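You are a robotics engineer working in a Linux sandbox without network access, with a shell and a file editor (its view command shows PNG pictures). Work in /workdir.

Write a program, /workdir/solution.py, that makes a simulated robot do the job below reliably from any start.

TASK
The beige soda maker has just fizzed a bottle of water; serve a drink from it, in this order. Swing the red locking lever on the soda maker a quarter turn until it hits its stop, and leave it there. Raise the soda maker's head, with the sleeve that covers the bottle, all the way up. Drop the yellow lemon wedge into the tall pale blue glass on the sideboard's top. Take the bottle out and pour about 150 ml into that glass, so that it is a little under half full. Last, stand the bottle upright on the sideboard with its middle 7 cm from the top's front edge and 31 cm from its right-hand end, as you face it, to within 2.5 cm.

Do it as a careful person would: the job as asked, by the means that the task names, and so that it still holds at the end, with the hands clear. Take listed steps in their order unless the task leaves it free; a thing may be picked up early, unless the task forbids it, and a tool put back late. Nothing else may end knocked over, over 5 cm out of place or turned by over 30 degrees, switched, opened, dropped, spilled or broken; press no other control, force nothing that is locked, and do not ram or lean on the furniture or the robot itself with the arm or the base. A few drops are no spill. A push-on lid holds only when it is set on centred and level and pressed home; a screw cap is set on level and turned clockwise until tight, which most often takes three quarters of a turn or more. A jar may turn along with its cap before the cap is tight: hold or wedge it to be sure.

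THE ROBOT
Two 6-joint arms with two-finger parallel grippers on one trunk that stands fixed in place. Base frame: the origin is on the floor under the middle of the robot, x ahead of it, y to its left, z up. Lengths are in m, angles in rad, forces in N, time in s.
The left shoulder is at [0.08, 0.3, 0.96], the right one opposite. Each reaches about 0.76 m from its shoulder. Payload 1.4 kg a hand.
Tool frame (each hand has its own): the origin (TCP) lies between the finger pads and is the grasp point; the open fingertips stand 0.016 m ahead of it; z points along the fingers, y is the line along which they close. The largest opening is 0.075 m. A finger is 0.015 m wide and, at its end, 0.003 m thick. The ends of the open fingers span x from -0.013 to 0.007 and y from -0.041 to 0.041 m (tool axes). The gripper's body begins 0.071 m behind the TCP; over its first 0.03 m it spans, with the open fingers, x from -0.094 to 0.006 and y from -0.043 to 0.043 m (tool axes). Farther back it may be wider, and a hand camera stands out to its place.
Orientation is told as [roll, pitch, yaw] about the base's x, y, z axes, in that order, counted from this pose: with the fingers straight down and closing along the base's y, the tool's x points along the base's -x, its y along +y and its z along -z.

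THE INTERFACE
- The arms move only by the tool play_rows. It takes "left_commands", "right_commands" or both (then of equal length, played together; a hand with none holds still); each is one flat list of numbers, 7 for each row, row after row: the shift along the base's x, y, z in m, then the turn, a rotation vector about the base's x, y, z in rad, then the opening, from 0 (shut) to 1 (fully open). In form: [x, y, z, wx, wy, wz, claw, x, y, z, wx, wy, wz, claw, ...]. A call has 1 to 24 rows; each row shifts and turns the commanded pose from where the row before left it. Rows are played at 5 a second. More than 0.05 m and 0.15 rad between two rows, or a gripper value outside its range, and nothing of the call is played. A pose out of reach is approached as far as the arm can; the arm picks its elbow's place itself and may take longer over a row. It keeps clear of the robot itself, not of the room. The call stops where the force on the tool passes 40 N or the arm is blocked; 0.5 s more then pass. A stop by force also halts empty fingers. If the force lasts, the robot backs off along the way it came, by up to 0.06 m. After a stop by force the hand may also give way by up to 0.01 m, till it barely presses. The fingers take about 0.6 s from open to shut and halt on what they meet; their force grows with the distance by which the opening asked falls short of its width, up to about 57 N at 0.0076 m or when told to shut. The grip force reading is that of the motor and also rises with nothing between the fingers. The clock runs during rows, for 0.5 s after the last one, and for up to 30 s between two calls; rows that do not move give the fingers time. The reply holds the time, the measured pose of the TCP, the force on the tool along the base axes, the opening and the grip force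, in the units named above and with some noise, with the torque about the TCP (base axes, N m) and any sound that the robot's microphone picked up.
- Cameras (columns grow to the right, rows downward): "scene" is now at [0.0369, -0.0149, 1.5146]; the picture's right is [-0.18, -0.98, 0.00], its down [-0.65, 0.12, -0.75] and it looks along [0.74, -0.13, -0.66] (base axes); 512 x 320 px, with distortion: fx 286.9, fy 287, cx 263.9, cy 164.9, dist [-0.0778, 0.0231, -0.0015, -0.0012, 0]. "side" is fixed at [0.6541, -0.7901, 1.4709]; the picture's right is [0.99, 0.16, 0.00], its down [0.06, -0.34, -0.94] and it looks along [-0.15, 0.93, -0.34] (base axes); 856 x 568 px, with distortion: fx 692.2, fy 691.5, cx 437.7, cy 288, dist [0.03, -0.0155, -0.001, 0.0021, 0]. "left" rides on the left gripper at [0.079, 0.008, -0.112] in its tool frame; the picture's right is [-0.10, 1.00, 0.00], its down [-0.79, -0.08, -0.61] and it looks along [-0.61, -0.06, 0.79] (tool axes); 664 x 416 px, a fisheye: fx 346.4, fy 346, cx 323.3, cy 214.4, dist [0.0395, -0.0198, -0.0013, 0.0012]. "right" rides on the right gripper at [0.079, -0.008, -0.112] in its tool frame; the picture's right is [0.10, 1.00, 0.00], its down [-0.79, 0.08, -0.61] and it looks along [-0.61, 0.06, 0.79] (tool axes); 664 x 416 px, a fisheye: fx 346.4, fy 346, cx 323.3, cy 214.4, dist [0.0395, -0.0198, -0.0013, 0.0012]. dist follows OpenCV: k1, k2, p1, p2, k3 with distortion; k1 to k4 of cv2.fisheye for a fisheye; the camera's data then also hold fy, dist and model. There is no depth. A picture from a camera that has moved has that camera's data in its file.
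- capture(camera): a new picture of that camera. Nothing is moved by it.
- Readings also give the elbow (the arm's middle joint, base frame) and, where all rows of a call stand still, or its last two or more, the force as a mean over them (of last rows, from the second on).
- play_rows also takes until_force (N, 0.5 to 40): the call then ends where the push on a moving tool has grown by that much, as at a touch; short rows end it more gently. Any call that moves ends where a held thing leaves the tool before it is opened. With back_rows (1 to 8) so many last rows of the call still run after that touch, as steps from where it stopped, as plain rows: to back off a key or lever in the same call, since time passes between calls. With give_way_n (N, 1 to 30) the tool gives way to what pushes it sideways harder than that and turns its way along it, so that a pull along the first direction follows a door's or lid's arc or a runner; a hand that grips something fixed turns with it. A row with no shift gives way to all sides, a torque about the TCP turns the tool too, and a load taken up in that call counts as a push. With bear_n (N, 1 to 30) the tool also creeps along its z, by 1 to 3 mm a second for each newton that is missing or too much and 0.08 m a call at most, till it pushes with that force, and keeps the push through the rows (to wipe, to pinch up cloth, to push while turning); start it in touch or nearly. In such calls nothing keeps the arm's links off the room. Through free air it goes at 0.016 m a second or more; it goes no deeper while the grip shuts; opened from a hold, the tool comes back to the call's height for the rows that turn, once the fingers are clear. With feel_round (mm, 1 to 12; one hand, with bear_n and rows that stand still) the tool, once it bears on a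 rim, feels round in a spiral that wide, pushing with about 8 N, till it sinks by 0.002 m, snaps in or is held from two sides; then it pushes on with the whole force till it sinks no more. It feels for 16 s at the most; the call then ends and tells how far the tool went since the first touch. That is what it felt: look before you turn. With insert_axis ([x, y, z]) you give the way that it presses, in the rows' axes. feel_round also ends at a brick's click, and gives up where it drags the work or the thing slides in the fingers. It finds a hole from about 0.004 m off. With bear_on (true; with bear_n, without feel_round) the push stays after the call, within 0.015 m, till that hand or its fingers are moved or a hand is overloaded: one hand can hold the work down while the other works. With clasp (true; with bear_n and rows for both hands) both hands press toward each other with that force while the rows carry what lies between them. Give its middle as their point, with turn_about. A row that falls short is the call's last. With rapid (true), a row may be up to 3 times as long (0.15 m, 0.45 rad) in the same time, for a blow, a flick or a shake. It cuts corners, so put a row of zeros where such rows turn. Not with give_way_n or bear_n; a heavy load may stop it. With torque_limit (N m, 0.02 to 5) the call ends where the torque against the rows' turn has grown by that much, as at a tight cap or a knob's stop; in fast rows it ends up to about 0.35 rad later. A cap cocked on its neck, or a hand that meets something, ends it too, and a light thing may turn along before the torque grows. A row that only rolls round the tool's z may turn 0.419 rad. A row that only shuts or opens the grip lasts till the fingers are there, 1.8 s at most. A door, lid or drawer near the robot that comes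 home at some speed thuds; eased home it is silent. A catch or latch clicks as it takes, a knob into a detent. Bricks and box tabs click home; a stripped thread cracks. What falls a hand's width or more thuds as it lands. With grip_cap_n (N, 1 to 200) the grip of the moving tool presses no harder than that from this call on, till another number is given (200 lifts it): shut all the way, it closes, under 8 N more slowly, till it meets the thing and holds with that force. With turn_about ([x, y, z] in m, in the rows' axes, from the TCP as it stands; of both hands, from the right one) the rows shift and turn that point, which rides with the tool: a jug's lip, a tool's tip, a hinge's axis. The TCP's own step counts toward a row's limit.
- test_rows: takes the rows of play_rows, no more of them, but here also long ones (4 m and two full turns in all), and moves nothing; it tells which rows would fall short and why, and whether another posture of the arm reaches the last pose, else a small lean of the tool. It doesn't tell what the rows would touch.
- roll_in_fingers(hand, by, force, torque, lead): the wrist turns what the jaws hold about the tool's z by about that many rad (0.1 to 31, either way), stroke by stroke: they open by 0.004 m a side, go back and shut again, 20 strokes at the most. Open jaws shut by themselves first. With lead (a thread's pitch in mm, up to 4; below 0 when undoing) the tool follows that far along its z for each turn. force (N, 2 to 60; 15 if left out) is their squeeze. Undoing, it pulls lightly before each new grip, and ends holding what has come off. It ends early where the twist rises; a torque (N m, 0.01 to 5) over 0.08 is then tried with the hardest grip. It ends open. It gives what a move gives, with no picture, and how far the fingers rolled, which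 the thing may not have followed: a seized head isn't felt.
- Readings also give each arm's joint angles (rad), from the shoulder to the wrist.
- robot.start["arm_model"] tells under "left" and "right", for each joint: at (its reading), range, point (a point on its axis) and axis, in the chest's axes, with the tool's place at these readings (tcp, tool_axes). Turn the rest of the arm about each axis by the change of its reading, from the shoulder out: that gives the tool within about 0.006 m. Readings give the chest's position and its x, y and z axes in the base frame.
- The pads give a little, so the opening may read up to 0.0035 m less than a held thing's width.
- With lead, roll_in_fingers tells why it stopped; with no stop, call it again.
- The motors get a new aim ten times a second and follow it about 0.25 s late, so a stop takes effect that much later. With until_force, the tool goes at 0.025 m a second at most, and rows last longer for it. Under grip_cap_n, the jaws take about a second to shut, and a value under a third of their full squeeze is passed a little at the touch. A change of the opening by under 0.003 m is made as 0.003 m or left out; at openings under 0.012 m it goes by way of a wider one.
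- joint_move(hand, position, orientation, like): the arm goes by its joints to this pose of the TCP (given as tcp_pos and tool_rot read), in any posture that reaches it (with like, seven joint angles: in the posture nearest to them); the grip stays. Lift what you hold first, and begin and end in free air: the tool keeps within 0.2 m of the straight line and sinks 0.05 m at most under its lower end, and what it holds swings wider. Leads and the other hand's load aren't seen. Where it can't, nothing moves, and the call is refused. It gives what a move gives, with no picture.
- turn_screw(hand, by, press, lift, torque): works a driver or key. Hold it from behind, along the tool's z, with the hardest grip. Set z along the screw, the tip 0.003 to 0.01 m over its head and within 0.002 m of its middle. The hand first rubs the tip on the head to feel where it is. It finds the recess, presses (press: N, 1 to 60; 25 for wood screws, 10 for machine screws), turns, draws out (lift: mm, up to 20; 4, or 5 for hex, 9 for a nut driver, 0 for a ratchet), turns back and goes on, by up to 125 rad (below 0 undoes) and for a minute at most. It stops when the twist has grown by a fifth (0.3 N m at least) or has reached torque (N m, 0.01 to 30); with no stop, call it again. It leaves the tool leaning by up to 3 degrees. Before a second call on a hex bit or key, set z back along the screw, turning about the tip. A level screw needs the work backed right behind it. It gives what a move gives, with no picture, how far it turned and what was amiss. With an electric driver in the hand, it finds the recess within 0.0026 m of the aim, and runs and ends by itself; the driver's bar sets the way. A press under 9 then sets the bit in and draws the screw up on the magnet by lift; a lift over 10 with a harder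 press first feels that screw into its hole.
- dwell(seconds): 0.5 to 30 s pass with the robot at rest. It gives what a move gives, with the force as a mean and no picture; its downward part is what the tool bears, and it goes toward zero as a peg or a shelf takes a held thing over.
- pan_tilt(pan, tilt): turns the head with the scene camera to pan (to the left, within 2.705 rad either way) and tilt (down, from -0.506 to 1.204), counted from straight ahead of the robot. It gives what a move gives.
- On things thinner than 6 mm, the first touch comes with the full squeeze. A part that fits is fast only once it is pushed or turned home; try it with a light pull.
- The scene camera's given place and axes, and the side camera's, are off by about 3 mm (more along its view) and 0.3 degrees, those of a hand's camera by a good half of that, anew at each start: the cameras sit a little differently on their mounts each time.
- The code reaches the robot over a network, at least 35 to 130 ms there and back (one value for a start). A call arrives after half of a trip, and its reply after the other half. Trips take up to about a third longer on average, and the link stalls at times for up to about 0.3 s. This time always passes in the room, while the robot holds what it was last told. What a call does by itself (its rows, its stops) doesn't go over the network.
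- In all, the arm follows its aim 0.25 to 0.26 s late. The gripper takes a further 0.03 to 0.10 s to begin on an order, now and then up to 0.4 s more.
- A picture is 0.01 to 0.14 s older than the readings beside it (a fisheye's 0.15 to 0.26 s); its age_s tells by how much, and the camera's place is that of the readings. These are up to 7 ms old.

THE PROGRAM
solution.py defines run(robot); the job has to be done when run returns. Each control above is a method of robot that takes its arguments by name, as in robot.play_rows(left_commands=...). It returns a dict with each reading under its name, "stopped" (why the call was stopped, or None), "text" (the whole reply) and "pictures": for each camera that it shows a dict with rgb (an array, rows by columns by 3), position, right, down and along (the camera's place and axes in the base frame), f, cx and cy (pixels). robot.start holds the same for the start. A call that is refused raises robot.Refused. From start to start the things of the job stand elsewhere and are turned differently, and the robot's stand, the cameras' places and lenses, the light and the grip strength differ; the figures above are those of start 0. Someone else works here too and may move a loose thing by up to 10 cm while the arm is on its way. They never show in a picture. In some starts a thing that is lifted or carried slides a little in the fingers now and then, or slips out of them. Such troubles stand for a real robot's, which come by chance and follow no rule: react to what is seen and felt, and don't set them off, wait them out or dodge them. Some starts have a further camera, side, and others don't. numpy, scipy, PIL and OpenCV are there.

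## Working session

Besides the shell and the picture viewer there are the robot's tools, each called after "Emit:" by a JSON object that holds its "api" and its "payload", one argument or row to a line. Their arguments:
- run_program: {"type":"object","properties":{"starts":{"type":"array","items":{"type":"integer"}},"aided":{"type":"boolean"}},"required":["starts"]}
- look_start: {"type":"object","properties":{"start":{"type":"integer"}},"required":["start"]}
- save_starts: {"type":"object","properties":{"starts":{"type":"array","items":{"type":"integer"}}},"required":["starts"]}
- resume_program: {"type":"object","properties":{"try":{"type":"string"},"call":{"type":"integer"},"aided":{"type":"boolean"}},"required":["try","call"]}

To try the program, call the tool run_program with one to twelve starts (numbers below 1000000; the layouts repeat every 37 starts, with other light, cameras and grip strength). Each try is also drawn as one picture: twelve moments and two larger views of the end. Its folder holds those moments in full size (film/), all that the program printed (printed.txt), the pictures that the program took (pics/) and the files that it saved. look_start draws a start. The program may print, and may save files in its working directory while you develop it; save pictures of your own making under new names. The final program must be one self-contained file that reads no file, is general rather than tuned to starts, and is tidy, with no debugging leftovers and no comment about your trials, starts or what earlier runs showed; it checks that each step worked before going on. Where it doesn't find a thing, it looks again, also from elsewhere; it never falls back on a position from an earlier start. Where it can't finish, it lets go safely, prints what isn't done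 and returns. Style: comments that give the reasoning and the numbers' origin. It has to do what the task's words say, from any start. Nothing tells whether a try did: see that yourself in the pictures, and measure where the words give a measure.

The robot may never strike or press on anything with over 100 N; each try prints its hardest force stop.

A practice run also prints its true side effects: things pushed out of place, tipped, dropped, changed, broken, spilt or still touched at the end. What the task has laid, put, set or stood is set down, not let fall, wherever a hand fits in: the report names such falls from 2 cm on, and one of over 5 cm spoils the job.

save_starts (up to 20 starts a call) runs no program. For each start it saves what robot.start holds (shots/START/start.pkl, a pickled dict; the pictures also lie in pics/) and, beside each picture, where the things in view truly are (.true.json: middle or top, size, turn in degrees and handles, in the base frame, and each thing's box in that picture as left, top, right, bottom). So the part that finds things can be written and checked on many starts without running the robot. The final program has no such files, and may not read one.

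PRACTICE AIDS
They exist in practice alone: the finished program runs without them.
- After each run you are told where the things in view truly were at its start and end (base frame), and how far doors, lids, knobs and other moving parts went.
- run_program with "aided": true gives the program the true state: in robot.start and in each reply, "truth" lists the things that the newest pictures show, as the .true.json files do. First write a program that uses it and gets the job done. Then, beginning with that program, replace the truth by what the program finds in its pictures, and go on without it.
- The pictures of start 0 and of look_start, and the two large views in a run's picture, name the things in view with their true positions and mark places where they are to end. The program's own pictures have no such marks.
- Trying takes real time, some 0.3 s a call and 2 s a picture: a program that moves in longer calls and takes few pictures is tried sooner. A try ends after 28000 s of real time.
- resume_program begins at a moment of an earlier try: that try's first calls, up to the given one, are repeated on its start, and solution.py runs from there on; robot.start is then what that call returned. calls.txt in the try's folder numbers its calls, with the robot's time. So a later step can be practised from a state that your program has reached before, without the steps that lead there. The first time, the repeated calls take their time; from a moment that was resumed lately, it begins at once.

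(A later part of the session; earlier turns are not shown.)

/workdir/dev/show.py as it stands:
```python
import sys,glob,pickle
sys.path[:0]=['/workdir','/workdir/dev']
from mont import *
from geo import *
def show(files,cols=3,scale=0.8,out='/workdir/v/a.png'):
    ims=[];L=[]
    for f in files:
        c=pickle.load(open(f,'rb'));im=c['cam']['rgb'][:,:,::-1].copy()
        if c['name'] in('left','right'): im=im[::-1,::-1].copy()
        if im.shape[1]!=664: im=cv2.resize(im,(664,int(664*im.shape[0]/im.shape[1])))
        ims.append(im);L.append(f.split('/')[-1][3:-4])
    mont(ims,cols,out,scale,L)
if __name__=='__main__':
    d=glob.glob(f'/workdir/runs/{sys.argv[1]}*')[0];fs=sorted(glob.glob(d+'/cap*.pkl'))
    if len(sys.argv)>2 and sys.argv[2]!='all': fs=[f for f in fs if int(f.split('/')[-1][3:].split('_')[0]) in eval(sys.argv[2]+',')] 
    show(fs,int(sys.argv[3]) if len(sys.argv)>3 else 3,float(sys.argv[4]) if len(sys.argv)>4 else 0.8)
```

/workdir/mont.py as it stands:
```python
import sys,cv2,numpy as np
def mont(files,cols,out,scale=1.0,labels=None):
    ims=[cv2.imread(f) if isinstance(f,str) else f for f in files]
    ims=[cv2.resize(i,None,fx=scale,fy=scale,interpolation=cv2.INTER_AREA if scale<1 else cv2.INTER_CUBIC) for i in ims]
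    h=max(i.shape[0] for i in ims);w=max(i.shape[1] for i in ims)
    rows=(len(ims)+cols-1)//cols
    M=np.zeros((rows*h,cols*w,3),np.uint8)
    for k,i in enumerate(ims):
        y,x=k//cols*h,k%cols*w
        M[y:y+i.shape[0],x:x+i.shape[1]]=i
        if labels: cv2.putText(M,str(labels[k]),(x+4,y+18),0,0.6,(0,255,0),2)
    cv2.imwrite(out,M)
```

```bash
cd /workdir; cat > dev/lg.sh <<'E'
#!/bin/bash
# lg.sh run start [from-pattern] [to-pattern]
f=/workdir/runs/$1_start$2/log.txt
awk -v a="${3:-START}" -v b="${4:-FINISH}" '$0~a{p=1} p{print} p&&$0~b{exit}' $f | sed -E 's/ w[0-9]+\]/]/; s/  +/ /g; s/\[ /[/g' | grep -v "camera_error.*XX" | cut -c1-${W:-210}
E
chmod +x dev/lg.sh; dev/lg.sh 036 2
```

```text
[0 0s] START lever 0 pivot [706 82] lift 0 wedge [528 373 867] glass [543 -53 925] bottle [656 140 989]
[3 0s] bottle_holds 398.99326258019136
[4 0s] find_glass [551 -54 0] true [543 -53 925]
[4 0s] BEGIN swing_lever
[4 0s] plan_lever l c0.91 room 9 spare 31 p [673 62 1218] az -8 pitch 22 wyaw 20 roll 98 gap 0.075 force=2.381 end 62
[8 13s] camera_error score 0.69 n 459 shift [1 -6 6] turn [5.3 1.6 3. ]
[8 13s] learn l cap 5 moved [7 -3 -5] total [7 -3 -5] [5.3 1.6 3. ] at [541 77 1154]
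[9 17s] trim miss [1 0 1] [0.1 -0.2 -0.1] lead [0 0 0]
[10 17s] camera_error score 0.70 n 343 shift [1 -7 -2] turn [-0.2 -0.4 0.3]
[10 17s] learn l cap 6 moved [1 -7 -1] total [8 -9 -7] [4.8 1.3 3.4] at [645 59 1205]
[12 20s] trim miss [0 0 0] [-0.1 0. -0. ] lead [1 -1 1]
[15 24s] camera_error score 0.60 n 410 shift [2 4 -2] turn [-0.8 0. -0.6]
[15 24s] fit_moving score 0.62 n 409 shift [2 3 -2] turn [-0.7 0. -0.5] value 1.1122 +- 0.0134 part 0.54 0.72 | lever 63 pivot [706 82] lift 0 wedge [528 373 867] glass [543 -53 925] bottle [656 140 989]
[15 24s] learn l cap 7 moved [1 3 -1] total [10 -5 -8] [4.1 1.2 2.9] at [635 72 1189]
[15 24s] END swing_lever False | lever 63 pivot [706 82] lift 0 wedge [528 373 867] glass [543 -53 925] bottle [656 140 989]
[15 24s] BEGIN swing_lever
[15 24s] plan_lever l c0.43 room 9 spare 31 p [681 67 1186] az -18 pitch -0 wyaw 3 roll 0 gap 0.075 force=4.167 end 90
[17 32s] camera_error score 0.82 n 350 shift [-1 -2 -1] turn [0.8 -0. 0.2]
[17 32s] learn l cap 8 moved [0 -3 -2] total [11 -2 -13] [5.4 0.3 1.7] at [539 112 1188]
[18 36s] trim miss [-1 1 0] [-0.3 -0.1 0.2] lead [1 -1 1]
[19 36s] camera_error score 0.62 n 456 shift [2 -1 1] turn [0.2 0.1 0.2]
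[19 36s] learn l cap 9 moved [2 0 0] total [13 -4 -12] [5.6 0.4 1.9] at [655 76 1187]
[22 40s] trim miss [0 0 1] [0.1 -0.1 0. ] lead [-2 -2 3]
[25 45s] camera_error score 0.72 n 433 shift [0 4 -1] turn [-0.1 0. -0.3]
[25 45s] fit_moving score 0.72 n 433 shift [0 4 -1] turn [-0.1 0. -0.3] value 1.5551 +- 0.0234 part 0.55 0.80 | lever 90 pivot [706 82] lift 0 wedge [528 373 867] glass [543 -53 925] bottle [656 140 989]
[25 45s] learn l cap 10 moved [0 3 -1] total [13 -1 -13] [5.5 0.4 1.7] at [607 90 1188]
[25 45s] END swing_lever True | lever 90 pivot [706 82] lift 0 wedge [528 373 867] glass [543 -53 925] bottle [656 140 989]
[25 45s] BEGIN raise_head
[25 45s] plan_squeeze l c0.68 room 6 spare 15 p [680 105 1140] az 20 pitch -0 wyaw 52 roll 90 gap 0.075 margin=0.005
[27 51s] camera_error score 0.73 n 852 shift [1 7 0] turn [-0. -0.8 -0.2]
[27 51s] learn l cap 11 moved [1 6 2] total [5 -3 -3] [6.2 2.5 1.4] at [566 69 1144]
[29 55s] trim miss [0 0 -1] [0. 0.1 -0.1] lead [0 -2 0]
[30 55s] camera_error score 0.65 n 955 shift [-1 -6 0] turn [-0.1 0.3 -0. ]
[30 55s] learn l cap 12 moved [-1 -6 0] total [5 -7 -3] [6. 2.9 1.3] at [650 89 1141]
[32 59s] trim miss [-1 0 -1] [-0.1 0.2 0.1] lead [0 -1 0]
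[33 61s] set_gap 0.000 -> 0.0416 F 18.5 miss [0 0 -13]
[36 65s] set_gap 0.075 -> 0.0749 F 0.0 miss [-1 0 -4]
[38 67s] camera_error score 0.65 n 929 shift [0 3 -5] turn [0.1 -0.6 0.2]
[38 67s] fit_moving score 0.69 n 928 shift [1 3 -3] turn [0.1 -0.2 0.1] value 0.0167 +- 0.0003 part 0.47 0.67 | lever 90 pivot [706 82] lift 18 wedge [528 373 867] glass [543 -53 925] bottle [656 140 989]
[38 67s] learn l cap 13 moved [1 3 -2] total [5 -4 -5] [6.2 2.6 1.5] at [617 83 1142]
[38 67s] plan_lift l c0.16 room 6 spare 38 p [592 137 1169] az 0 pitch -0 wyaw 18 roll -90 gap 0.075 
[41 78s] camera_error score 0.70 n 875 shift [-2 -5 1] turn [-0.5 0.8 -0.1]
[41 78s] learn l cap 14 moved [-1 -6 -1] total [9 -7 -17] [5.8 1.4 1.3] at [531 132 1166]
[43 81s] trim miss [-1 0 -2] [-0. 0.5 0.1] lead [0 -1 3]
[44 81s] camera_error score 0.70 n 895 shift [1 0 -1] turn [-0. -0. -0.]
[44 81s] learn l cap 15 moved [1 0 -1] total [11 -7 -18] [5.7 1.5 1.4] at [563 137 1170]
[45 84s] trim miss [0 1 0] [-0.1 0.3 0.4] lead [0 -1 3]
[46 88s] !! ['heard: click']
[48 90s] camera_error score 0.72 n 655 shift [3 0 2] turn [-0.1 -0.1 0.5]
[48 90s] fit_moving score 0.72 n 657 shift [3 0 0] turn [-0.1 -0.2 0.5] value 0.1344 +- 0.0006 part 0.92 0.73 | lever 90 pivot [704 82] lift 135 wedge [528 373 867] glass [543 -53 925] bottle [654 140 989]
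[48 90s] learn l cap 16 moved [2 1 1] total [13 -6 -18] [5.7 1.2 1.9] at [503 139 1268]
[48 90s] END raise_head True | lever 90 pivot [704 82] lift 135 wedge [528 373 867] glass [543 -53 925] bottle [654 140 989]
[50 97s] locate_maker [712 83 1185] -0.0 | lever 90 pivot [704 82] lift 135 wedge [528 373 867] glass [543 -53 925] bottle [654 140 989]
[51 97s] find_glass [551 -53 0] true [543 -53 925]
[51 97s] BEGIN serve_lemon
[52 97s] find_lemon (array([533, 374, 0]), 16) true (array([528, 373, 867]), -158.0)
[52 97s] plan_pick l c0.13 room 39 spare 107 p [527 372 877] az 19 pitch -55 wyaw 7 roll -10 gap 0.054 width=0.014
[54 101s] camera_error score 0.63 n 445 shift [-2 -5 2] turn [-1.3 0.6 0.3]
[54 101s] learn l cap 20 moved [-2 -5 3] total [11 2 -12] [3.5 -0.2 -1.8] at [477 380 1021]
[56 105s] find_lemon (array([540, 374, 0]), 24) true (array([528, 373, 867]), -158.0)
[60 109s] trim miss [2 0 -1] [-0.1 -0. 0.2] lead [1 -1 0]
[61 109s] find_lemon (array([537, 374, 0]), 24) true (array([528, 373, 867]), -158.0)
[63 112s] touch_down at [0 0 -4] miss [0 -1 -11]
[65 116s] set_gap 0.000 -> 0.0135 F 7.3 miss [0 -1 -5]
[67 119s] plan_drop l c0.29 room 10 spare 108 p [542 -47 1021] az -36 pitch -20 wyaw 0 roll -0 gap 0.040 
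[69 122s] camera_error score 0.61 n 247 shift [-5 13 10] turn [2. 1.4 1. ]
[69 122s] learn l cap 23 moved [-3 15 5] total [2 8 -5] [6.2 -0.1 -0.6] at [476 13 1062]
[71 124s] camera_error score 0.73 n 271 shift [-8 10 -7] turn [-0.9 -1. 0.5]
[71 124s] learn l cap 24 moved [-8 12 -4] total [-2 18 -13] [5.1 -1.1 1.6] at [504 -12 1028]
[72 127s] trim miss [0 -2 2] [0. -0.1 0. ] lead [1 -1 0]
[74 129s] !! ['heard: thud']
[74 129s] set_gap 0.038 -> 0.0386 F 0.0 miss [0 0 0]
[77 135s] find_lemon None true (array([539, -50, 876]), -36.0)
[77 135s] END serve_lemon True | lever 90 pivot [704 82] lift 135 wedge [539 -50 876] glass [543 -53 925] bottle [654 140 989]
[77 135s] BEGIN pour_drink
[77 135s] plan_take l c0.25 room 15 spare 71 p [655 143 1094] az -15 pitch 8 wyaw -0 roll -0 gap 0.075 
[79 139s] camera_error score 0.66 n 525 shift [18 -14 -1] turn [0.5 -0.3 -0.8]
[79 139s] learn l cap 26 moved [17 -16 -1] total [13 -1 -15] [4.6 0.7 2.8] at [594 150 1081]
[80 141s] trim miss [0 -1 1] [-0.3 -0. 0.2] lead [1 -1 0]
[81 141s] camera_error score 0.61 n 544 shift [0 -2 0] turn [0.1 -0.4 -0.4]
[81 141s] learn l cap 27 moved [-1 -3 1] total [12 -4 -14] [4.6 0.3 2.4] at [625 148 1089]
[82 144s] trim miss [0 0 1] [-0.2 0.2 0.2] lead [1 -1 0]
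[83 145s] set_gap 0.000 -> 0.0347 F 52.8 miss [0 0 2]
[84 148s] plan_pour l c0.23 room 39 spare 69 p [436 -98 1140] az -41 pitch 8 wyaw 8 roll 1 gap 0.035 hand=1
[91 155s] tilt_to 30.0 miss [1 0 3] [-0.3 -1.3 -0.1] bottle 31
[92 156s] tilt_to 55.0 miss [2 0 3] [-0.4 -1.3 0.1] bottle 55
[93 157s] tilt_to 72.4 miss [2 0 3] [-0.3 -1.1 -0.1] bottle 73
[94 157s] camera_error score 0.77 n 408 shift [2 3 -1] turn [1.2 1. -0.2]
[94 157s] learn l cap 28 moved [1 3 -4] total [9 -6 -22] [5.9 -1.7 -0.6] at [521 -56 1051]
[95 158s] tilt_to 79.4 miss [0 0 -1] [-0.1 -0.8 -0.1] bottle 79
[95 158s] trim miss [0 0 -1] [-0.1 -0.8 -0.1] lead [1 -1 0]
[96 159s] tilt_to 84.4 miss [1 0 5] [-0.2 -1.6 -0. ] bottle 85
[97 159s] learn l cap 29 moved [-1 0 1] total [8 -7 -20] [5.4 -2. -0.8] at [524 -57 1034]
[97 159s] watch_glass None cap 29
[98 160s] tilt_to 85.9 miss [2 0 3] [-0.4 -1.2 -0.4] bottle 86
[99 160s] learn l cap 30 moved [0 0 1] total [8 -7 -19] [5.4 -2.2 -0.9] at [525 -56 1036]
[99 160s] watch_glass None cap 30
[100 162s] tilt_to 87.4 miss [1 0 1] [-0.1 -1.2 -0.2] bottle 88
[101 162s] learn l cap 31 moved [1 0 0] total [9 -7 -19] [5.2 -2. -0.9] at [526 -56 1037]
[101 162s] watch_glass None cap 31
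[102 163s] tilt_to 88.1 miss [2 -1 1] [-0.2 -1.7 -0.2] bottle 88
[103 163s] learn l cap 32 moved [0 0 0] total [9 -7 -20] [5.2 -1.9 -0.9] at [525 -56 1036]
[103 163s] watch_glass None cap 32
[104 164s] tilt_to 88.8 miss [1 0 -1] [0.2 -1.5 -0. ] bottle 89
[105 164s] learn l cap 33 moved [0 0 0] total [9 -8 -19] [5.2 -2. -0.9] at [525 -56 1040]
[105 164s] watch_glass 69 cap 33
[106 165s] tilt_to 89.4 miss [2 0 -2] [0.6 -1.6 -0.3] bottle 90
[107 165s] learn l cap 34 moved [0 0 0] total [9 -8 -19] [5.1 -2. -1. ] at [525 -57 1041]
[107 165s] watch_glass 94 cap 34
[108 166s] tilt_to 90.0 miss [2 1 -5] [0.7 -1.3 0.1] bottle 90
[109 166s] learn l cap 35 moved [0 0 0] total [8 -8 -19] [5. -2. -1.] at [524 -58 1043]
[109 166s] watch_glass 120 cap 35
[110 167s] tilt_to 90.0 miss [2 1 -5] [0.7 -1.3 0.2] bottle 90
[111 167s] learn l cap 36 moved [0 0 0] total [8 -8 -19] [5. -2.1 -1. ] at [525 -57 1044]
[111 167s] watch_glass 138 cap 36
[112 168s] tilt_to 90.0 miss [2 1 -5] [0.8 -1.4 0.2] bottle 90
[113 168s] learn l cap 37 moved [0 0 0] total [8 -8 -19] [5. -2.1 -1. ] at [525 -57 1044]
[113 168s] watch_glass 151 cap 37
[114 169s] tilt_to 82.0 miss [0 2 -6] [1.7 -1.5 0.2] bottle 83
[116 170s] learn l cap 38 moved [2 3 -1] total [11 -6 -20] [5.2 -1.8 -0.5] at [528 -56 1043]
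[116 170s] watch_glass 154 cap 38
[118 172s] tilt_to 55.0 miss [1 1 1] [-0.5 -0.8 -0.1] bottle 55
[119 174s] tilt_to 30.0 miss [0 0 3] [-0.7 -0.6 0.2] bottle 29
[121 175s] tilt_to 0.0 miss [0 1 6] [-1.3 -1. 0. ] bottle 1
[121 175s] END pour_drink True | lever 90 pivot [704 82] lift 135 wedge [539 -50 876] glass [543 -53 925] bottle [435 -98 1030]
[121 175s] BEGIN put_bottle_down
[121 175s] plan_stand l c0.04 room 35 spare 56 p [520 73 1080] az -26 pitch 8 wyaw 0 roll -0 gap 0.075 
[126 179s] camera_error score 0.85 n 399 shift [-3 0 8] turn [-0.7 0.5 -0.5]
[126 179s] learn l cap 39 moved [-3 0 7] total [13 -2 -11] [5.3 1. 2. ] at [518 73 1128]
[128 182s] trim miss [-1 0 -2] [-0.2 0.2 -0.3] lead [0 0 8]
[129 182s] camera_error score 0.83 n 374 shift [2 2 0] turn [-0.1 -0.1 0. ]
[129 182s] learn l cap 40 moved [2 2 0] total [15 0 -10] [5.2 1. 2.1] at [523 74 1102]
[131 186s] set_gap 0.075 -> 0.0746 F 0.0 miss [0 0 -3]
[134 191s] find_again [539 66 860] | lever 90 pivot [704 82] lift 135 wedge [539 -50 876] glass [543 -53 925] bottle [533 66 975]
[134 191s] END put_bottle_down True | lever 90 pivot [704 82] lift 135 wedge [539 -50 876] glass [543 -53 925] bottle [533 66 975]
[134 191s] FINISH lever 90 pivot [704 82] lift 135 wedge [539 -50 876] glass [543 -53 925] bottle [533 66 975]
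```

View /workdir/runs/036_start2/film.png

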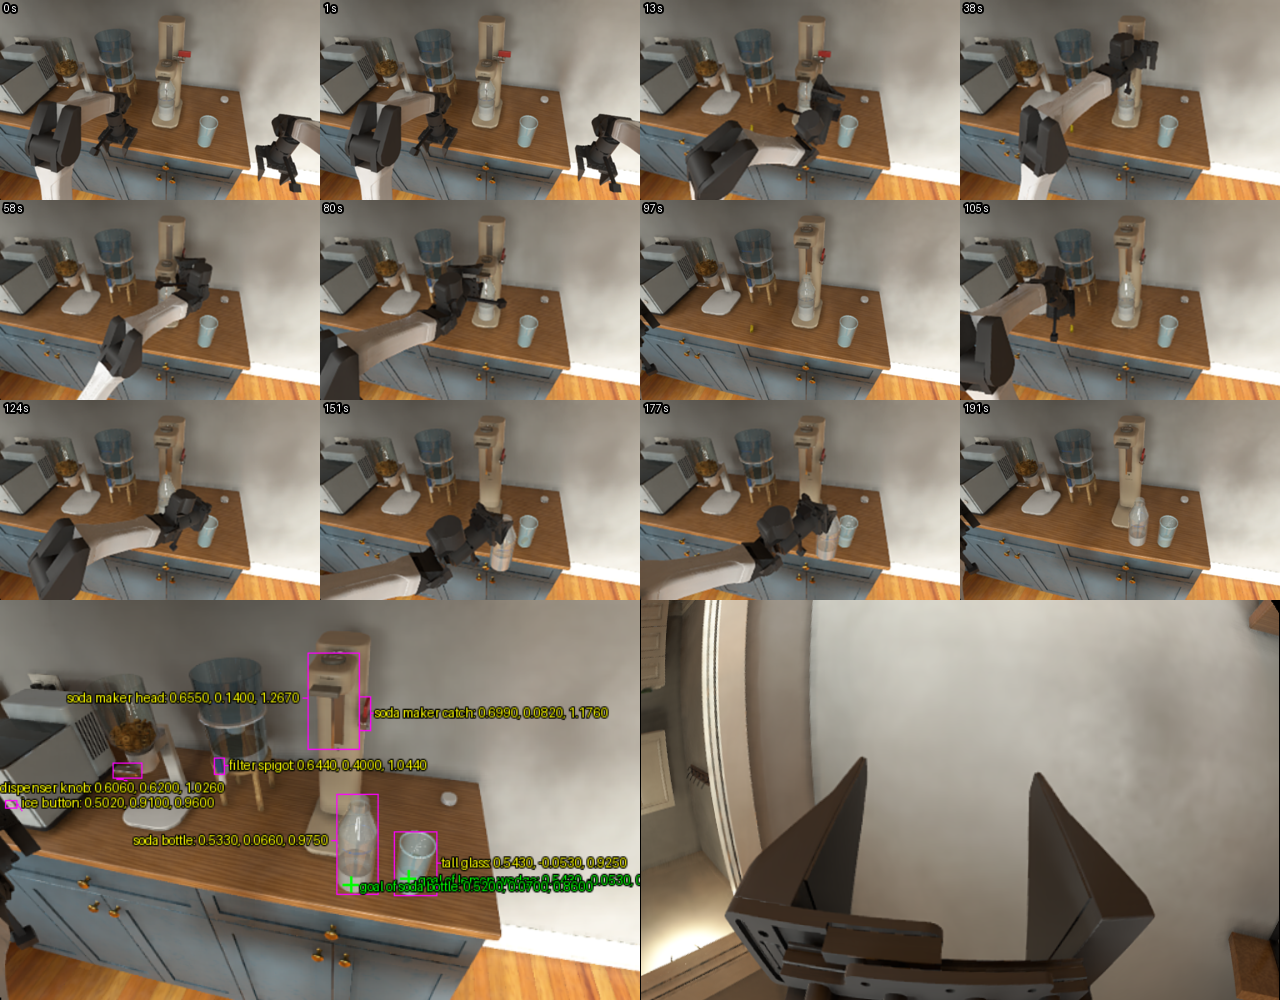

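```bash
cd /workdir; dev/lg.sh 036 20 START "END raise" | grep -v camera_error; echo; dev/lg.sh 036 11 | grep -v camera_error | head -16; python3 dev/show.py 036_start20 "6,7,8,9,10,11,12,13,14,15,16,17" 4 0.6
```

```text
[0 0s] START lever 0 pivot [585 -568] lift 0 wedge [624 -337 867] glass [463 -578 925] bottle [590 -491 989]
[3 0s] bottle_holds None
[8 10s] bottle_holds 403.7716250063014
[9 10s] find_glass [465 -578 0] true [463 -578 925]
[9 10s] BEGIN swing_lever
[9 10s] plan_lever r c0.16 room 10 spare 93 p [551 -561 1187] az -22 pitch -0 wyaw 14 roll 60 gap 0.000 force=2.381 end 90
[11 15s] learn r cap 6 moved [-7 -4 8] total [-7 -4 8] [-1.9 -1.1 -1.5] at [487 -545 1191]
[13 18s] trim miss [-1 0 2] [0. -0.2 -0.1] lead [0 0 3]
[14 18s] learn r cap 7 moved [0 1 0] total [-7 -3 8] [-1.7 -1. -1.6] at [524 -549 1185]
[18 23s] trim miss [0 -2 0] [0.1 0. -0.2] lead [0 0 1]
[21 29s] fit_moving score 0.47 n 384 shift [10 19 -7] turn [-0.6 -2.9 -2.4] value 0.8010 +- 0.0205 part 0.62 0.57 | lever 26 pivot [596 -586] lift 0 wedge [624 -337 867] glass [463 -578 925] bottle [591 -509 98
[21 29s] TROUBLE swing_lever the maker's lever can't be made out | lever 26 pivot [596 -586] lift 0 wedge [624 -337 867] glass [463 -578 925] bottle [591 -509 989]
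[21 29s] BEGIN swing_lever
[21 29s] plan_lever r c0.16 room 10 spare 88 p [570 -591 1187] az -22 pitch -0 wyaw 8 roll -30 gap 0.000 force=2.381 end 90
[23 37s] learn r cap 9 moved [-5 34 1] total [-13 30 10] [-2.2 -0.7 -8.8] at [490 -526 1190]
[24 40s] trim miss [1 -1 2] [-0.6 -0.7 -0.7] lead [0 0 0]
[25 40s] learn r cap 10 moved [-20 -8 -1] total [-17 29 9] [-2.3 -1. -9.2] at [522 -587 1184]
[27 44s] trim miss [1 0 0] [-0.1 -0.3 0.1] lead [1 -1 0]
[30 49s] fit_moving score 0.63 n 632 shift [6 0 1] turn [-0.1 0.2 0.8] value 0.6841 +- 0.0461 part 0.73 0.64 | lever 39 pivot [596 -586] lift 0 wedge [624 -337 867] glass [463 -578 925] bottle [591 -509 989]
[30 49s] learn r cap 11 moved [6 2 0] total [-14 28 9] [-2.2 -0.9 -8.5] at [514 -565 1191]
[30 49s] END swing_lever False | lever 39 pivot [596 -586] lift 0 wedge [624 -337 867] glass [463 -578 925] bottle [591 -509 989]
[30 49s] BEGIN swing_lever
[30 49s] plan_lever r c0.19 room 10 spare 47 p [555 -586 1188] az -27 pitch -0 wyaw 10 roll 90 gap 0.000 force=2.381 end 90
[32 59s] learn r cap 12 moved [-14 3 -2] total [-16 30 6] [-2.5 -1. -8.8] at [486 -555 1188]
[33 61s] trim miss [1 0 -1] [0.4 1.1 0.9] lead [1 -1 0]
[34 61s] learn r cap 13 moved [-5 -8 -1] total [-20 24 6] [-2.5 -1. -9.5] at [522 -580 1189]
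[38 66s] trim miss [1 2 2] [-0.3 -0.3 0.5] lead [1 0 -1]
[41 72s] fit_moving score 0.78 n 425 shift [6 2 0] turn [0.2 -0.3 0.4] value 1.5324 +- 0.0124 part 0.74 0.71 | lever 90 pivot [596 -586] lift 0 wedge [624 -337 867] glass [463 -578 925] bottle [591 -509 989]
[41 72s] learn r cap 14 moved [7 3 0] total [-14 25 5] [-2.5 -1.2 -9.1] at [518 -555 1192]
[41 72s] END swing_lever True | lever 90 pivot [596 -586] lift 0 wedge [624 -337 867] glass [463 -578 925] bottle [591 -509 989]
[41 72s] BEGIN raise_head
[41 72s] plan_squeeze r c0.34 room 7 spare 49 p [578 -538 1140] az 5 pitch -0 wyaw 36 roll -90 gap 0.075 margin=0.006
[44 81s] learn r cap 15 moved [-1 15 1] total [-11 38 6] [-2.4 -1.8 -9.3] at [477 -532 1140]
[45 84s] trim miss [1 -2 1] [0. -1.6 -0.6] lead [1 0 -1]
[46 84s] learn r cap 16 moved [-2 -16 -1] total [-15 27 5] [-2.2 -1.7 -9.3] at [546 -555 1138]
[49 89s] trim miss [0 1 0] [0.4 0. 0.1] lead [1 -2 -3]
[50 91s] !! ['stopped in row 3 (right hand): the held thing left the tool; the commanded pose is now the measured one']
[50 91s] TROUBLE raise_head the right hand was stopped: stopped in row 3 (right hand): the held thing left the tool; the commanded pose is now the measured one | lever -0 pivot [598 -590] lift 0 wedge [624 -337
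[51 94s] BEGIN raise_head
[51 94s] plan_squeeze r c0.39 room 7 spare 49 p [582 -528 1140] az -15 pitch -0 wyaw 18 roll 90 gap 0.075 margin=0.005
[54 102s] TROUBLE raise_head the right hand can't make out the maker | lever -0 pivot [550 -610] lift 0 wedge [624 -337 867] glass [449 -594 925] bottle [523 -525 1005]
[54 102s] BEGIN raise_head
[54 102s] plan_squeeze r c0.52 room 7 spare 42 p [577 -537 1140] az 15 pitch -0 wyaw 50 roll -90 gap 0.075 margin=0.006
[56 110s] !! ['right hand out of reach, approached as far as the arm can: row 2 (row 2: joint 6 at its end (1 is at the shoulder); short by 0.003 m and 0.07 rad)']
[57 110s] learn r cap 18 moved [58 3 15] total [59 33 2] [-3.1 -0.9 -12.5] at [547 -573 1171]
[58 112s] !! ['right hand out of reach, approached as far as the arm can: row 1 (row 1: joint 6 at its end (1 is at the shoulder); short by 0.006 m and 0.035 rad)']
[61 115s] trim miss [-2 1 0] [-0.1 0.2 -0.1] lead [7 18 -42]
[62 115s] learn r cap 19 moved [11 -7 -10] total [62 31 6] [-2.9 -1.7 -13. ] at [561 -552 1131]
[66 120s] trim miss [0 1 -3] [0.7 0.7 0. ] lead [5 15 -50]
[67 122s] set_gap 0.000 -> 0.0544 F 27.4 miss [-1 1 -12]
[69 125s] set_gap 0.000 -> 0.0542 F 35.2 miss [0 1 -12]
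[71 128s] set_gap 0.000 -> 0.0540 F 57.3 miss [0 1 -12]
[74 131s] set_gap 0.075 -> 0.0750 F 0.0 miss [0 1 -3]
[76 133s] fit_moving score 0.65 n 888 shift [2 22 -1] turn [0.1 -0.2 -0.7] value 0.0006 +- 0.0003 part 0.17 0.69 | lever 0 pivot [522 -590] lift 0 wedge [624 -337 867] glass [449 -594 925] bottle [511 -514 989]
[76 133s] learn r cap 20 moved [3 21 -1] total [64 43 4] [-2.7 -1.4 -13.6] at [512 -537 1131]
[76 133s] END raise_head False | lever 0 pivot [522 -590] lift 0 wedge [624 -337 867] glass [449 -594 925] bottle [511 -514 989]

[0 0s] START lever 0 pivot [742 62] lift 0 wedge [481 210 867] glass [648 -136 925] bottle [692 120 989]
[3 0s] bottle_holds 398.99326258019136
[4 0s] find_glass [657 -140 0] true [648 -136 925]
[4 0s] BEGIN swing_lever
[4 0s] plan_lever l c1.72 room 4 spare 9 p [708 45 1218] az -19 pitch 22 wyaw 7 roll 93 gap 0.075 force=2.381 end 52
[8 13s] learn l cap 5 moved [-34 6 25] total [-34 6 25] [-1.6 -5.4 0.1] at [543 95 1182]
[9 16s] trim miss [1 0 1] [-0.3 -0.1 0. ] lead [0 0 0]
[10 16s] learn l cap 6 moved [1 1 -2] total [-34 1 24] [-0.9 -5.3 -0.5] at [682 55 1204]
[14 22s] trim miss [1 -2 4] [-0.4 -0.9 -0.1] lead [-3 0 9]
[16 30s] !! ['stopped in row 15 (left hand): the arm was blocked; the commanded pose is now the measured one']
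[16 30s] TROUBLE swing_lever the left hand was stopped: stopped in row 15 (left hand): the arm was blocked; the commanded pose is now the measured one | lever 0 pivot [742 62] lift 0 wedge [481 210 867] glass [
[17 32s] BEGIN swing_lever
[17 32s] plan_lever NONE
[17 32s] TROUBLE swing_lever no hand gets at the lever | lever 0 pivot [742 62] lift 0 wedge [481 210 867] glass [648 -136 925] bottle [692 120 989]
[18 34s] BEGIN swing_lever
[18 34s] plan_lever NONE
```

View /workdir/v/a.png

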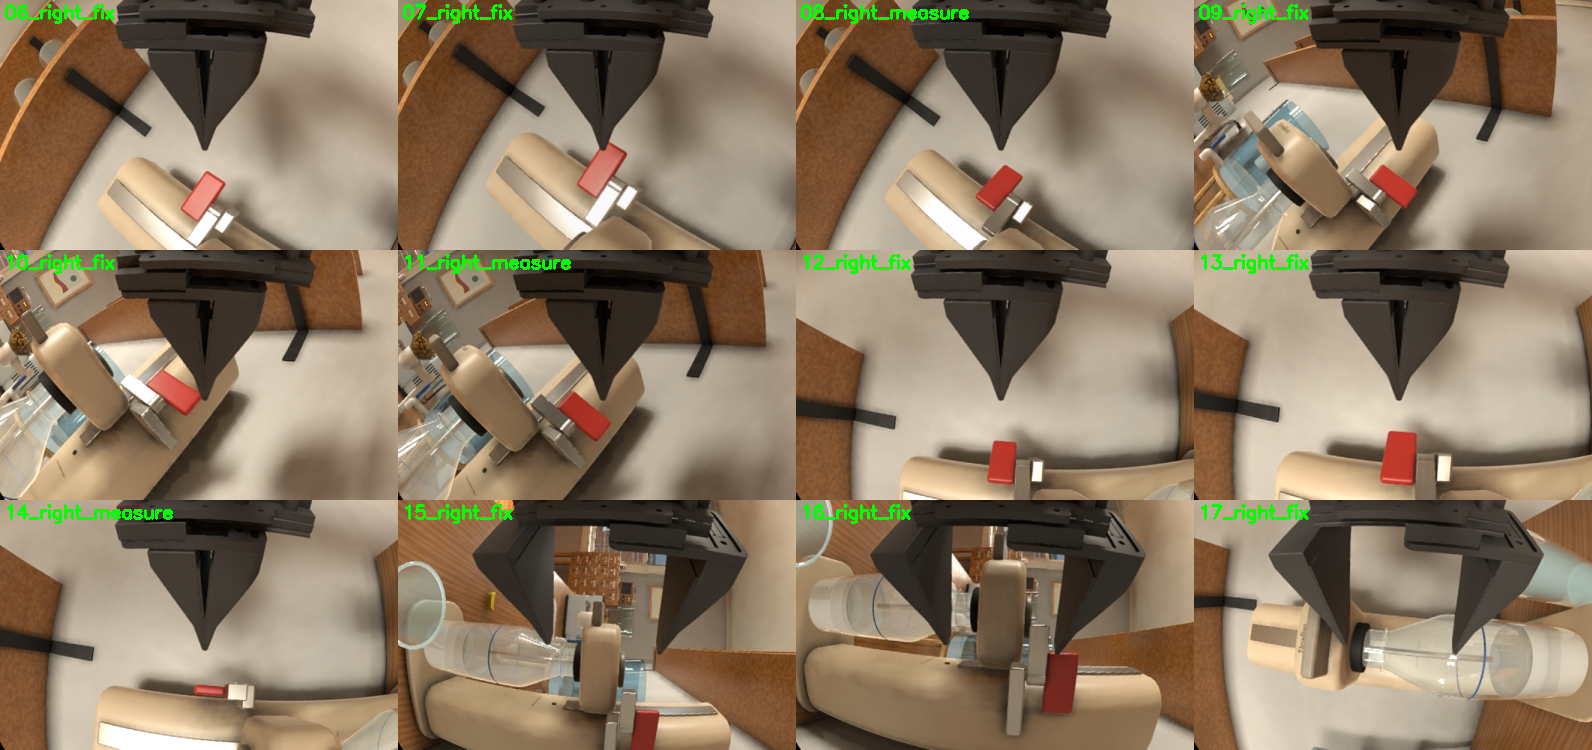

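```bash
cd /workdir; cat > dev/raw.py <<'E'
import sys,re,glob
d=f'/workdir/runs/{sys.argv[1]}_start{sys.argv[2]}';side=sys.argv[3];a,b=int(sys.argv[4]),int(sys.argv[5])
for l in open(d+'/raw.txt'):
    n=int(l.split()[0])
    if a<=n<=b:
        P=l.strip().split(' | ');head=P[0].replace('_commands','').replace("'","")
        head=re.sub(r'position.*?time_s','time_s',head)
        print(head[:70],' '.join(p[len(side)+1:].replace('joint angles','q').replace('tcp_pos','p').replace('tool_rot','r').replace('finger_gap','g').replace(', ',' ') for p in P[1:] if p.startswith(side) and not re.search('elbow|torque|grasp|mean',p)),*[p for p in P[1:] if re.match('stopped|heard',p)])
E
python3 dev/raw.py 036 20 right 10 21; python3 dev/raw.py 036 11 left 7 18; grep -h "^ *19\|^19" runs/036_start20/calls.txt | cut -c1-1500; ls runs/036_start20/film; for s in 23 1 10 0 14; do echo $s; dev/lg.sh 036 $s START "END swing_lever True" | grep -E "plan_|learn|fit_mov" | cut -c1-175; done
```

```text
10 play_rows {right: 12} time_s: 15.2 p: [0.4944 -0.5413 1.1831] r: [1.562 -0.522 -1.951] force: [-2.9 2.6 -1.3] g: 0.0 q: [-0.677 -0.016 0.0 1.895 -0.302 1.278 1.047] joints allow a turn about the tool's z of: [0.873 -2.967]
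11 capture {camera: right} taken 
12 play_rows {right: 3} time_s: 17.7 p: [0.5304 -0.5461 1.1754] r: [1.532 -0.494 -1.911] force: [-6.7 4.6 -3.5] g: 0.0 q: [-0.639 0.117 0.0 1.765 -0.274 1.292 1.066] joints allow a turn about the tool's z of: [0.873 -3.142]
13 play_rows {right: 1} time_s: 18.5 p: [0.5309 -0.5458 1.1777] r: [1.532 -0.501 -1.909] force: [-4.5 0.8 -2.5] g: 0.0 q: [-0.637 0.117 0.0 1.754 -0.265 1.292 1.059] joints allow a turn about the tool's z of: [0.873 -2.967]
14 capture {camera: right} taken 
15 play_rows {right: 4} time_s: 20.8 p: [0.5582 -0.5568 1.1803] r: [1.534 -0.506 -1.908] force: [-6.3 3.6 -3.3] g: 0.0 q: [-0.62 0.225 0.0 1.616 -0.239 1.306 1.056] joints allow a turn about the tool's z of: [0.873 -2.967]
16 play_rows {right: 1} time_s: 21.6 p: [0.558 -0.56 1.1788] r: [1.534 -0.498 -1.911] force: [-2.9 3.4 -0.7] g: 0.0 q: [-0.625 0.23 0.0 1.616 -0.243 1.304 1.065] joints allow a turn about the tool's z of: [0.873 -2.967]
17 play_rows {right: 1} time_s: 22.4 p: [0.5574 -0.5578 1.1824] r: [1.548 -0.503 -1.918] force: [2.4 -0.4 -1.5] g: 0.0 q: [-0.621 0.223 0.0 1.623 -0.255 1.307 1.063] joints allow a turn about the tool's z of: [0.873 -2.967]
18 play_rows {right: 1} time_s: 23.3 p: [0.5583 -0.5564 1.179] r: [1.54 -0.503 -1.908] force: [-2.2 1.1 1.5] g: 0.0 q: [-0.621 0.225 0.0 1.627 -0.253 1.302 1.059] joints allow a turn about the tool's z of: [0.873 -2.967]
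19 play_rows {right: 15} time_s: 26.9 p: [0.5807 -0.586 1.1785] r: [1.534 -0.512 -1.906] force: [2.6 -1.0 0.6] g: 0.0 q: [-0.644 0.365 0.0 1.44 -0.202 1.279 1.049] joints allow a turn about the tool's z of: [0.873 -2.967]
20 play_rows {right: 6} time_s: 28.8 p: [0.515 -0.5616 1.1814] r: [1.541 -0.513 -1.915] force: [5.4 -2.9 2.2] g: 0.0 q: [-0.696 0.105 0.0 1.759 -0.265 1.232 1.047] joints allow a turn about the tool's z of: [0.873 -2.967]
21 capture {camera: right} taken 
7 play_rows {left: 23} time_s: 12.9 p: [0.5771 0.0894 1.1569] r: [1.941 -0.002 -1.904] force: [-3.1 2.9 1.2] g: 0.0751 q: [0.515 0.412 0.0 1.951 -1.168 1.742 -1.635] joints allow a turn about the tool's z of: [0.349 -3.491]
8 capture {camera: left} taken 
9 play_rows {left: 11} time_s: 16.5 p: [0.7161 0.0543 1.1794] r: [1.852 -0.009 -1.902] force: [-13.0 6.4 -2.1] g: 0.0751 q: [0.449 0.869 0.0 1.011 -0.592 1.684 -1.595] joints allow a turn about the tool's z of: [0.349 -3.491]
10 capture {camera: left} taken 
11 play_rows {left: 9} time_s: 19.8 p: [0.7466 0.0432 1.1811] r: [1.825 -0.007 -1.89] force: [-7.5 3.5 -1.3] g: 0.0751 q: [0.445 1.107 0.0 0.536 -0.33 1.695 -1.595] joints allow a turn about the tool's z of: [0.349 -3.491]
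12 play_rows {left: 1} time_s: 20.7 p: [0.7415 0.046 1.1972] r: [1.883 -0.024 -1.899] force: [-5.1 2.9 -1.7] g: 0.0751 q: [0.443 1.082 0.0 0.569 -0.393 1.689 -1.583] joints allow a turn about the tool's z of: [0.349 -3.491]
13 play_rows {left: 1} time_s: 21.4 p: [0.7439 0.0452 1.193] r: [1.866 -0.016 -1.892] force: [-8.3 4.6 -1.7] g: 0.0751 q: [0.445 1.1 0.0 0.534 -0.36 1.693 -1.592] joints allow a turn about the tool's z of: [0.349 -3.491]
14 play_rows {left: 1} time_s: 22.3 p: [0.7414 0.0463 1.1904] r: [1.846 -0.014 -1.892] force: [-11.6 4.9 -4.9] g: 0.0751 q: [0.445 1.059 0.0 0.606 -0.372 1.695 -1.592] joints allow a turn about the tool's z of: [0.349 -3.491]
15 play_rows {left: 12} time_s: 25.6 p: [0.7505 0.0484 1.1967] r: [1.878 -0.017 -1.898] force: [2.7 -1.2 -0.1] g: 0.0749 q: [0.433 1.215 0.0 0.304 -0.257 1.679 -1.587] joints allow a turn about the tool's z of: [0.349 -3.491]
16 play_rows {left: 15} time_s: 29.7 p: [0.6971 0.0614 1.1482] r: [1.827 -0.011 -1.894] force: [-5.6 3.9 -2.6] g: 0.0751 q: [0.454 0.785 0.0 1.262 -0.737 1.7 -1.595] joints allow a turn about the tool's z of: [0.349 -3.491] stopped in row 15 (left hand): the arm was blocked; the commanded pose is now the measured one
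17 play_rows {left: 7} time_s: 31.7 p: [0.6244 0.083 1.1315] r: [1.853 -0.014 -1.894] force: [4.3 -1.7 -0.6] g: 0.0751 q: [0.482 0.548 0.0 1.761 -1.025 1.728 -1.602] joints allow a turn about the tool's z of: [0.349 -3.491]
18 play_rows {left: 7} time_s: 34.4 p: [0.5494 0.106 1.1108] r: [1.864 -0.01 -1.894] force: [4.1 -2.2 -1.9] g: 0.0751 q: [0.52 0.36 0.0 2.168 -1.255 1.763 -1.618] joints allow a turn about the tool's z of: [0.349 -3.491]
19 26.9 s play_rows
00_0s.png
01_1s.png
02_10s.png
03_18s.png
04_37s.png
05_49s.png
06_70s.png
07_87s.png
08_109s.png
09_122s.png
10_150s.png
11_165s.png
23
[4 0s] plan_lever r c0.28 room 9 spare 37 p [684 -60 1181] az 27 pitch 22 wyaw 8 roll 3 gap 0.000 force=2.381 end 90
[8 12s] learn r cap 5 moved [21 -1 -19] total [21 -1 -19] [-3.7 2.6 -2. ] at [657 -88 1139]
[10 15s] learn r cap 6 moved [-1 -1 0] total [22 -1 -19] [-3.5 2.4 -1.9] at [659 -73 1169]
[14 23s] fit_moving score 0.65 n 619 shift [-1 3 0] turn [-0.2 0.3 0. ] value 1.5582 +- 0.0163 part 0.58 0.68 | lever 90 pivot [706 -31] lift 0 wedge [568 121 867] glass [622 
[14 23s] learn r cap 7 moved [-1 4 -1] total [21 2 -20] [-3.7 2.7 -1.9] at [662 -82 1151]
1
[4 0s] plan_lever r c0.15 room 10 spare 69 p [598 -61 1186] az 23 pitch -0 wyaw -1 roll -0 gap 0.000 force=2.381 end 90
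[8 13s] learn r cap 5 moved [14 -2 -19] total [14 -2 -19] [-3.5 3.3 -0.3] at [559 -85 1161]
[11 16s] learn r cap 6 moved [1 0 -2] total [16 -2 -22] [-3.5 3.1 -0.4] at [572 -73 1187]
[17 25s] fit_moving score 0.73 n 408 shift [0 4 0] turn [0.4 -0.4 0.5] value 1.6007 +- 0.0357 part 0.72 0.71 | lever 90 pivot [633 -50] lift 0 wedge [645 270 867] glass [452 5
[17 25s] learn r cap 7 moved [-1 4 1] total [15 2 -21] [-2.8 2.8 0.1] at [561 -105 1187]
10
[4 0s] plan_lever r c0.15 room 10 spare 49 p [686 -274 1188] az 2 pitch -0 wyaw -5 roll -90 gap 0.000 force=2.381 end 90
[8 12s] learn r cap 5 moved [-15 3 16] total [-15 3 16] [0.9 -3.6 -1.4] at [611 -274 1204]
[11 16s] learn r cap 6 moved [0 1 0] total [-14 5 16] [0.7 -3.6 -1.2] at [656 -274 1188]
[16 24s] fit_moving score 0.75 n 820 shift [-11 20 0] turn [0.1 0. -3.7] value 1.5714 +- 0.0501 part 0.84 0.71 | lever 90 pivot [721 -285] lift 0 wedge [718 74 867] glass [411
[16 24s] learn r cap 7 moved [-5 13 0] total [-19 19 16] [0.5 -3.6 -5. ] at [640 -296 1191]
0
[4 0s] plan_lever l c0.95 room 9 spare 27 p [670 44 1218] az -10 pitch 22 wyaw 20 roll 98 gap 0.075 force=2.381 end 62
[8 14s] learn l cap 5 moved [-2 7 2] total [-2 7 2] [-0.5 -0.3 -1.6] at [530 73 1161]
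[10 18s] learn l cap 6 moved [1 -4 0] total [-1 4 1] [-0.6 -0.4 -2.1] at [644 44 1205]
[14 25s] fit_moving score 0.61 n 395 shift [2 3 -1] turn [-0.6 -0.1 -0.3] value 1.0918 +- 0.0124 part 0.76 0.66 | lever 59 pivot [706 64] lift 0 wedge [495 181 867] glass [708
[14 25s] learn l cap 7 moved [1 3 0] total [0 6 1] [-1.1 -0.5 -2.4] at [631 56 1189]
[14 25s] plan_lever l c0.53 room 8 spare 22 p [678 50 1186] az -20 pitch -0 wyaw 3 roll 0 gap 0.075 force=4.167 end 90
[16 33s] learn l cap 8 moved [5 -1 0] total [0 2 1] [-1.1 -0.3 -1. ] at [541 101 1186]
[18 37s] learn l cap 9 moved [3 -2 -1] total [3 1 0] [-0.7 0.1 -0.6] at [653 59 1184]
[23 46s] fit_moving score 0.75 n 425 shift [0 3 -1] turn [-0.2 -0.2 -0.2] value 1.5410 +- 0.0254 part 0.52 0.75 | lever 90 pivot [706 64] lift 0 wedge [495 181 867] glass [708
[23 46s] learn l cap 10 moved [-1 3 0] total [2 4 0] [-0.9 -0.1 -0.8] at [604 74 1187]
14
[4 0s] plan_lever r c0.60 room 10 spare 15 p [723 -125 1199] az 19 pitch 22 wyaw 7 roll 33 gap 0.075 force=2.381 end 90
[8 11s] learn r cap 5 moved [33 -6 -20] total [33 -6 -20] [-0.1 4.2 -1.9] at [683 -157 1148]
[10 13s] learn r cap 6 moved [0 -1 0] total [34 -5 -19] [0.1 4.2 -1.7] at [696 -134 1187]
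[17 23s] fit_moving score 0.66 n 441 shift [-1 3 -1] turn [-0.4 -0.1 0.1] value 1.3079 +- 0.0175 part 0.38 0.80 | lever 90 pivot [756 -123] lift 0 wedge [577 -20 867] glass [6
[17 23s] learn r cap 7 moved [-1 4 -1] total [33 -2 -21] [-0.3 4.1 -1.7] at [694 -135 1171]
[17 23s] plan_lever r c0.57 room 5 spare 30 p [741 -113 1184] az 19 pitch 12 wyaw 0 roll -60 gap 0.000 force=4.167 end 90
[19 32s] learn r cap 8 moved [-2 -4 4] total [27 -3 -18] [-1.4 4.5 -2.7] at [628 -155 1162]
[21 35s] learn r cap 9 moved [-1 -1 -2] total [27 -4 -20] [-1.6 4.4 -3. ] at [712 -122 1177]
[28 45s] fit_moving score 0.70 n 774 shift [-6 8 1] turn [-0.1 0.4 -1.3] value 1.5662 +- 0.0162 part 0.68 0.70 | lever 90 pivot [760 -125] lift 0 wedge [577 -20 867] glass [66
[28 45s] learn r cap 10 moved [-3 6 0] total [23 2 -20] [-1.6 4.9 -4.4] at [673 -131 1167]
```

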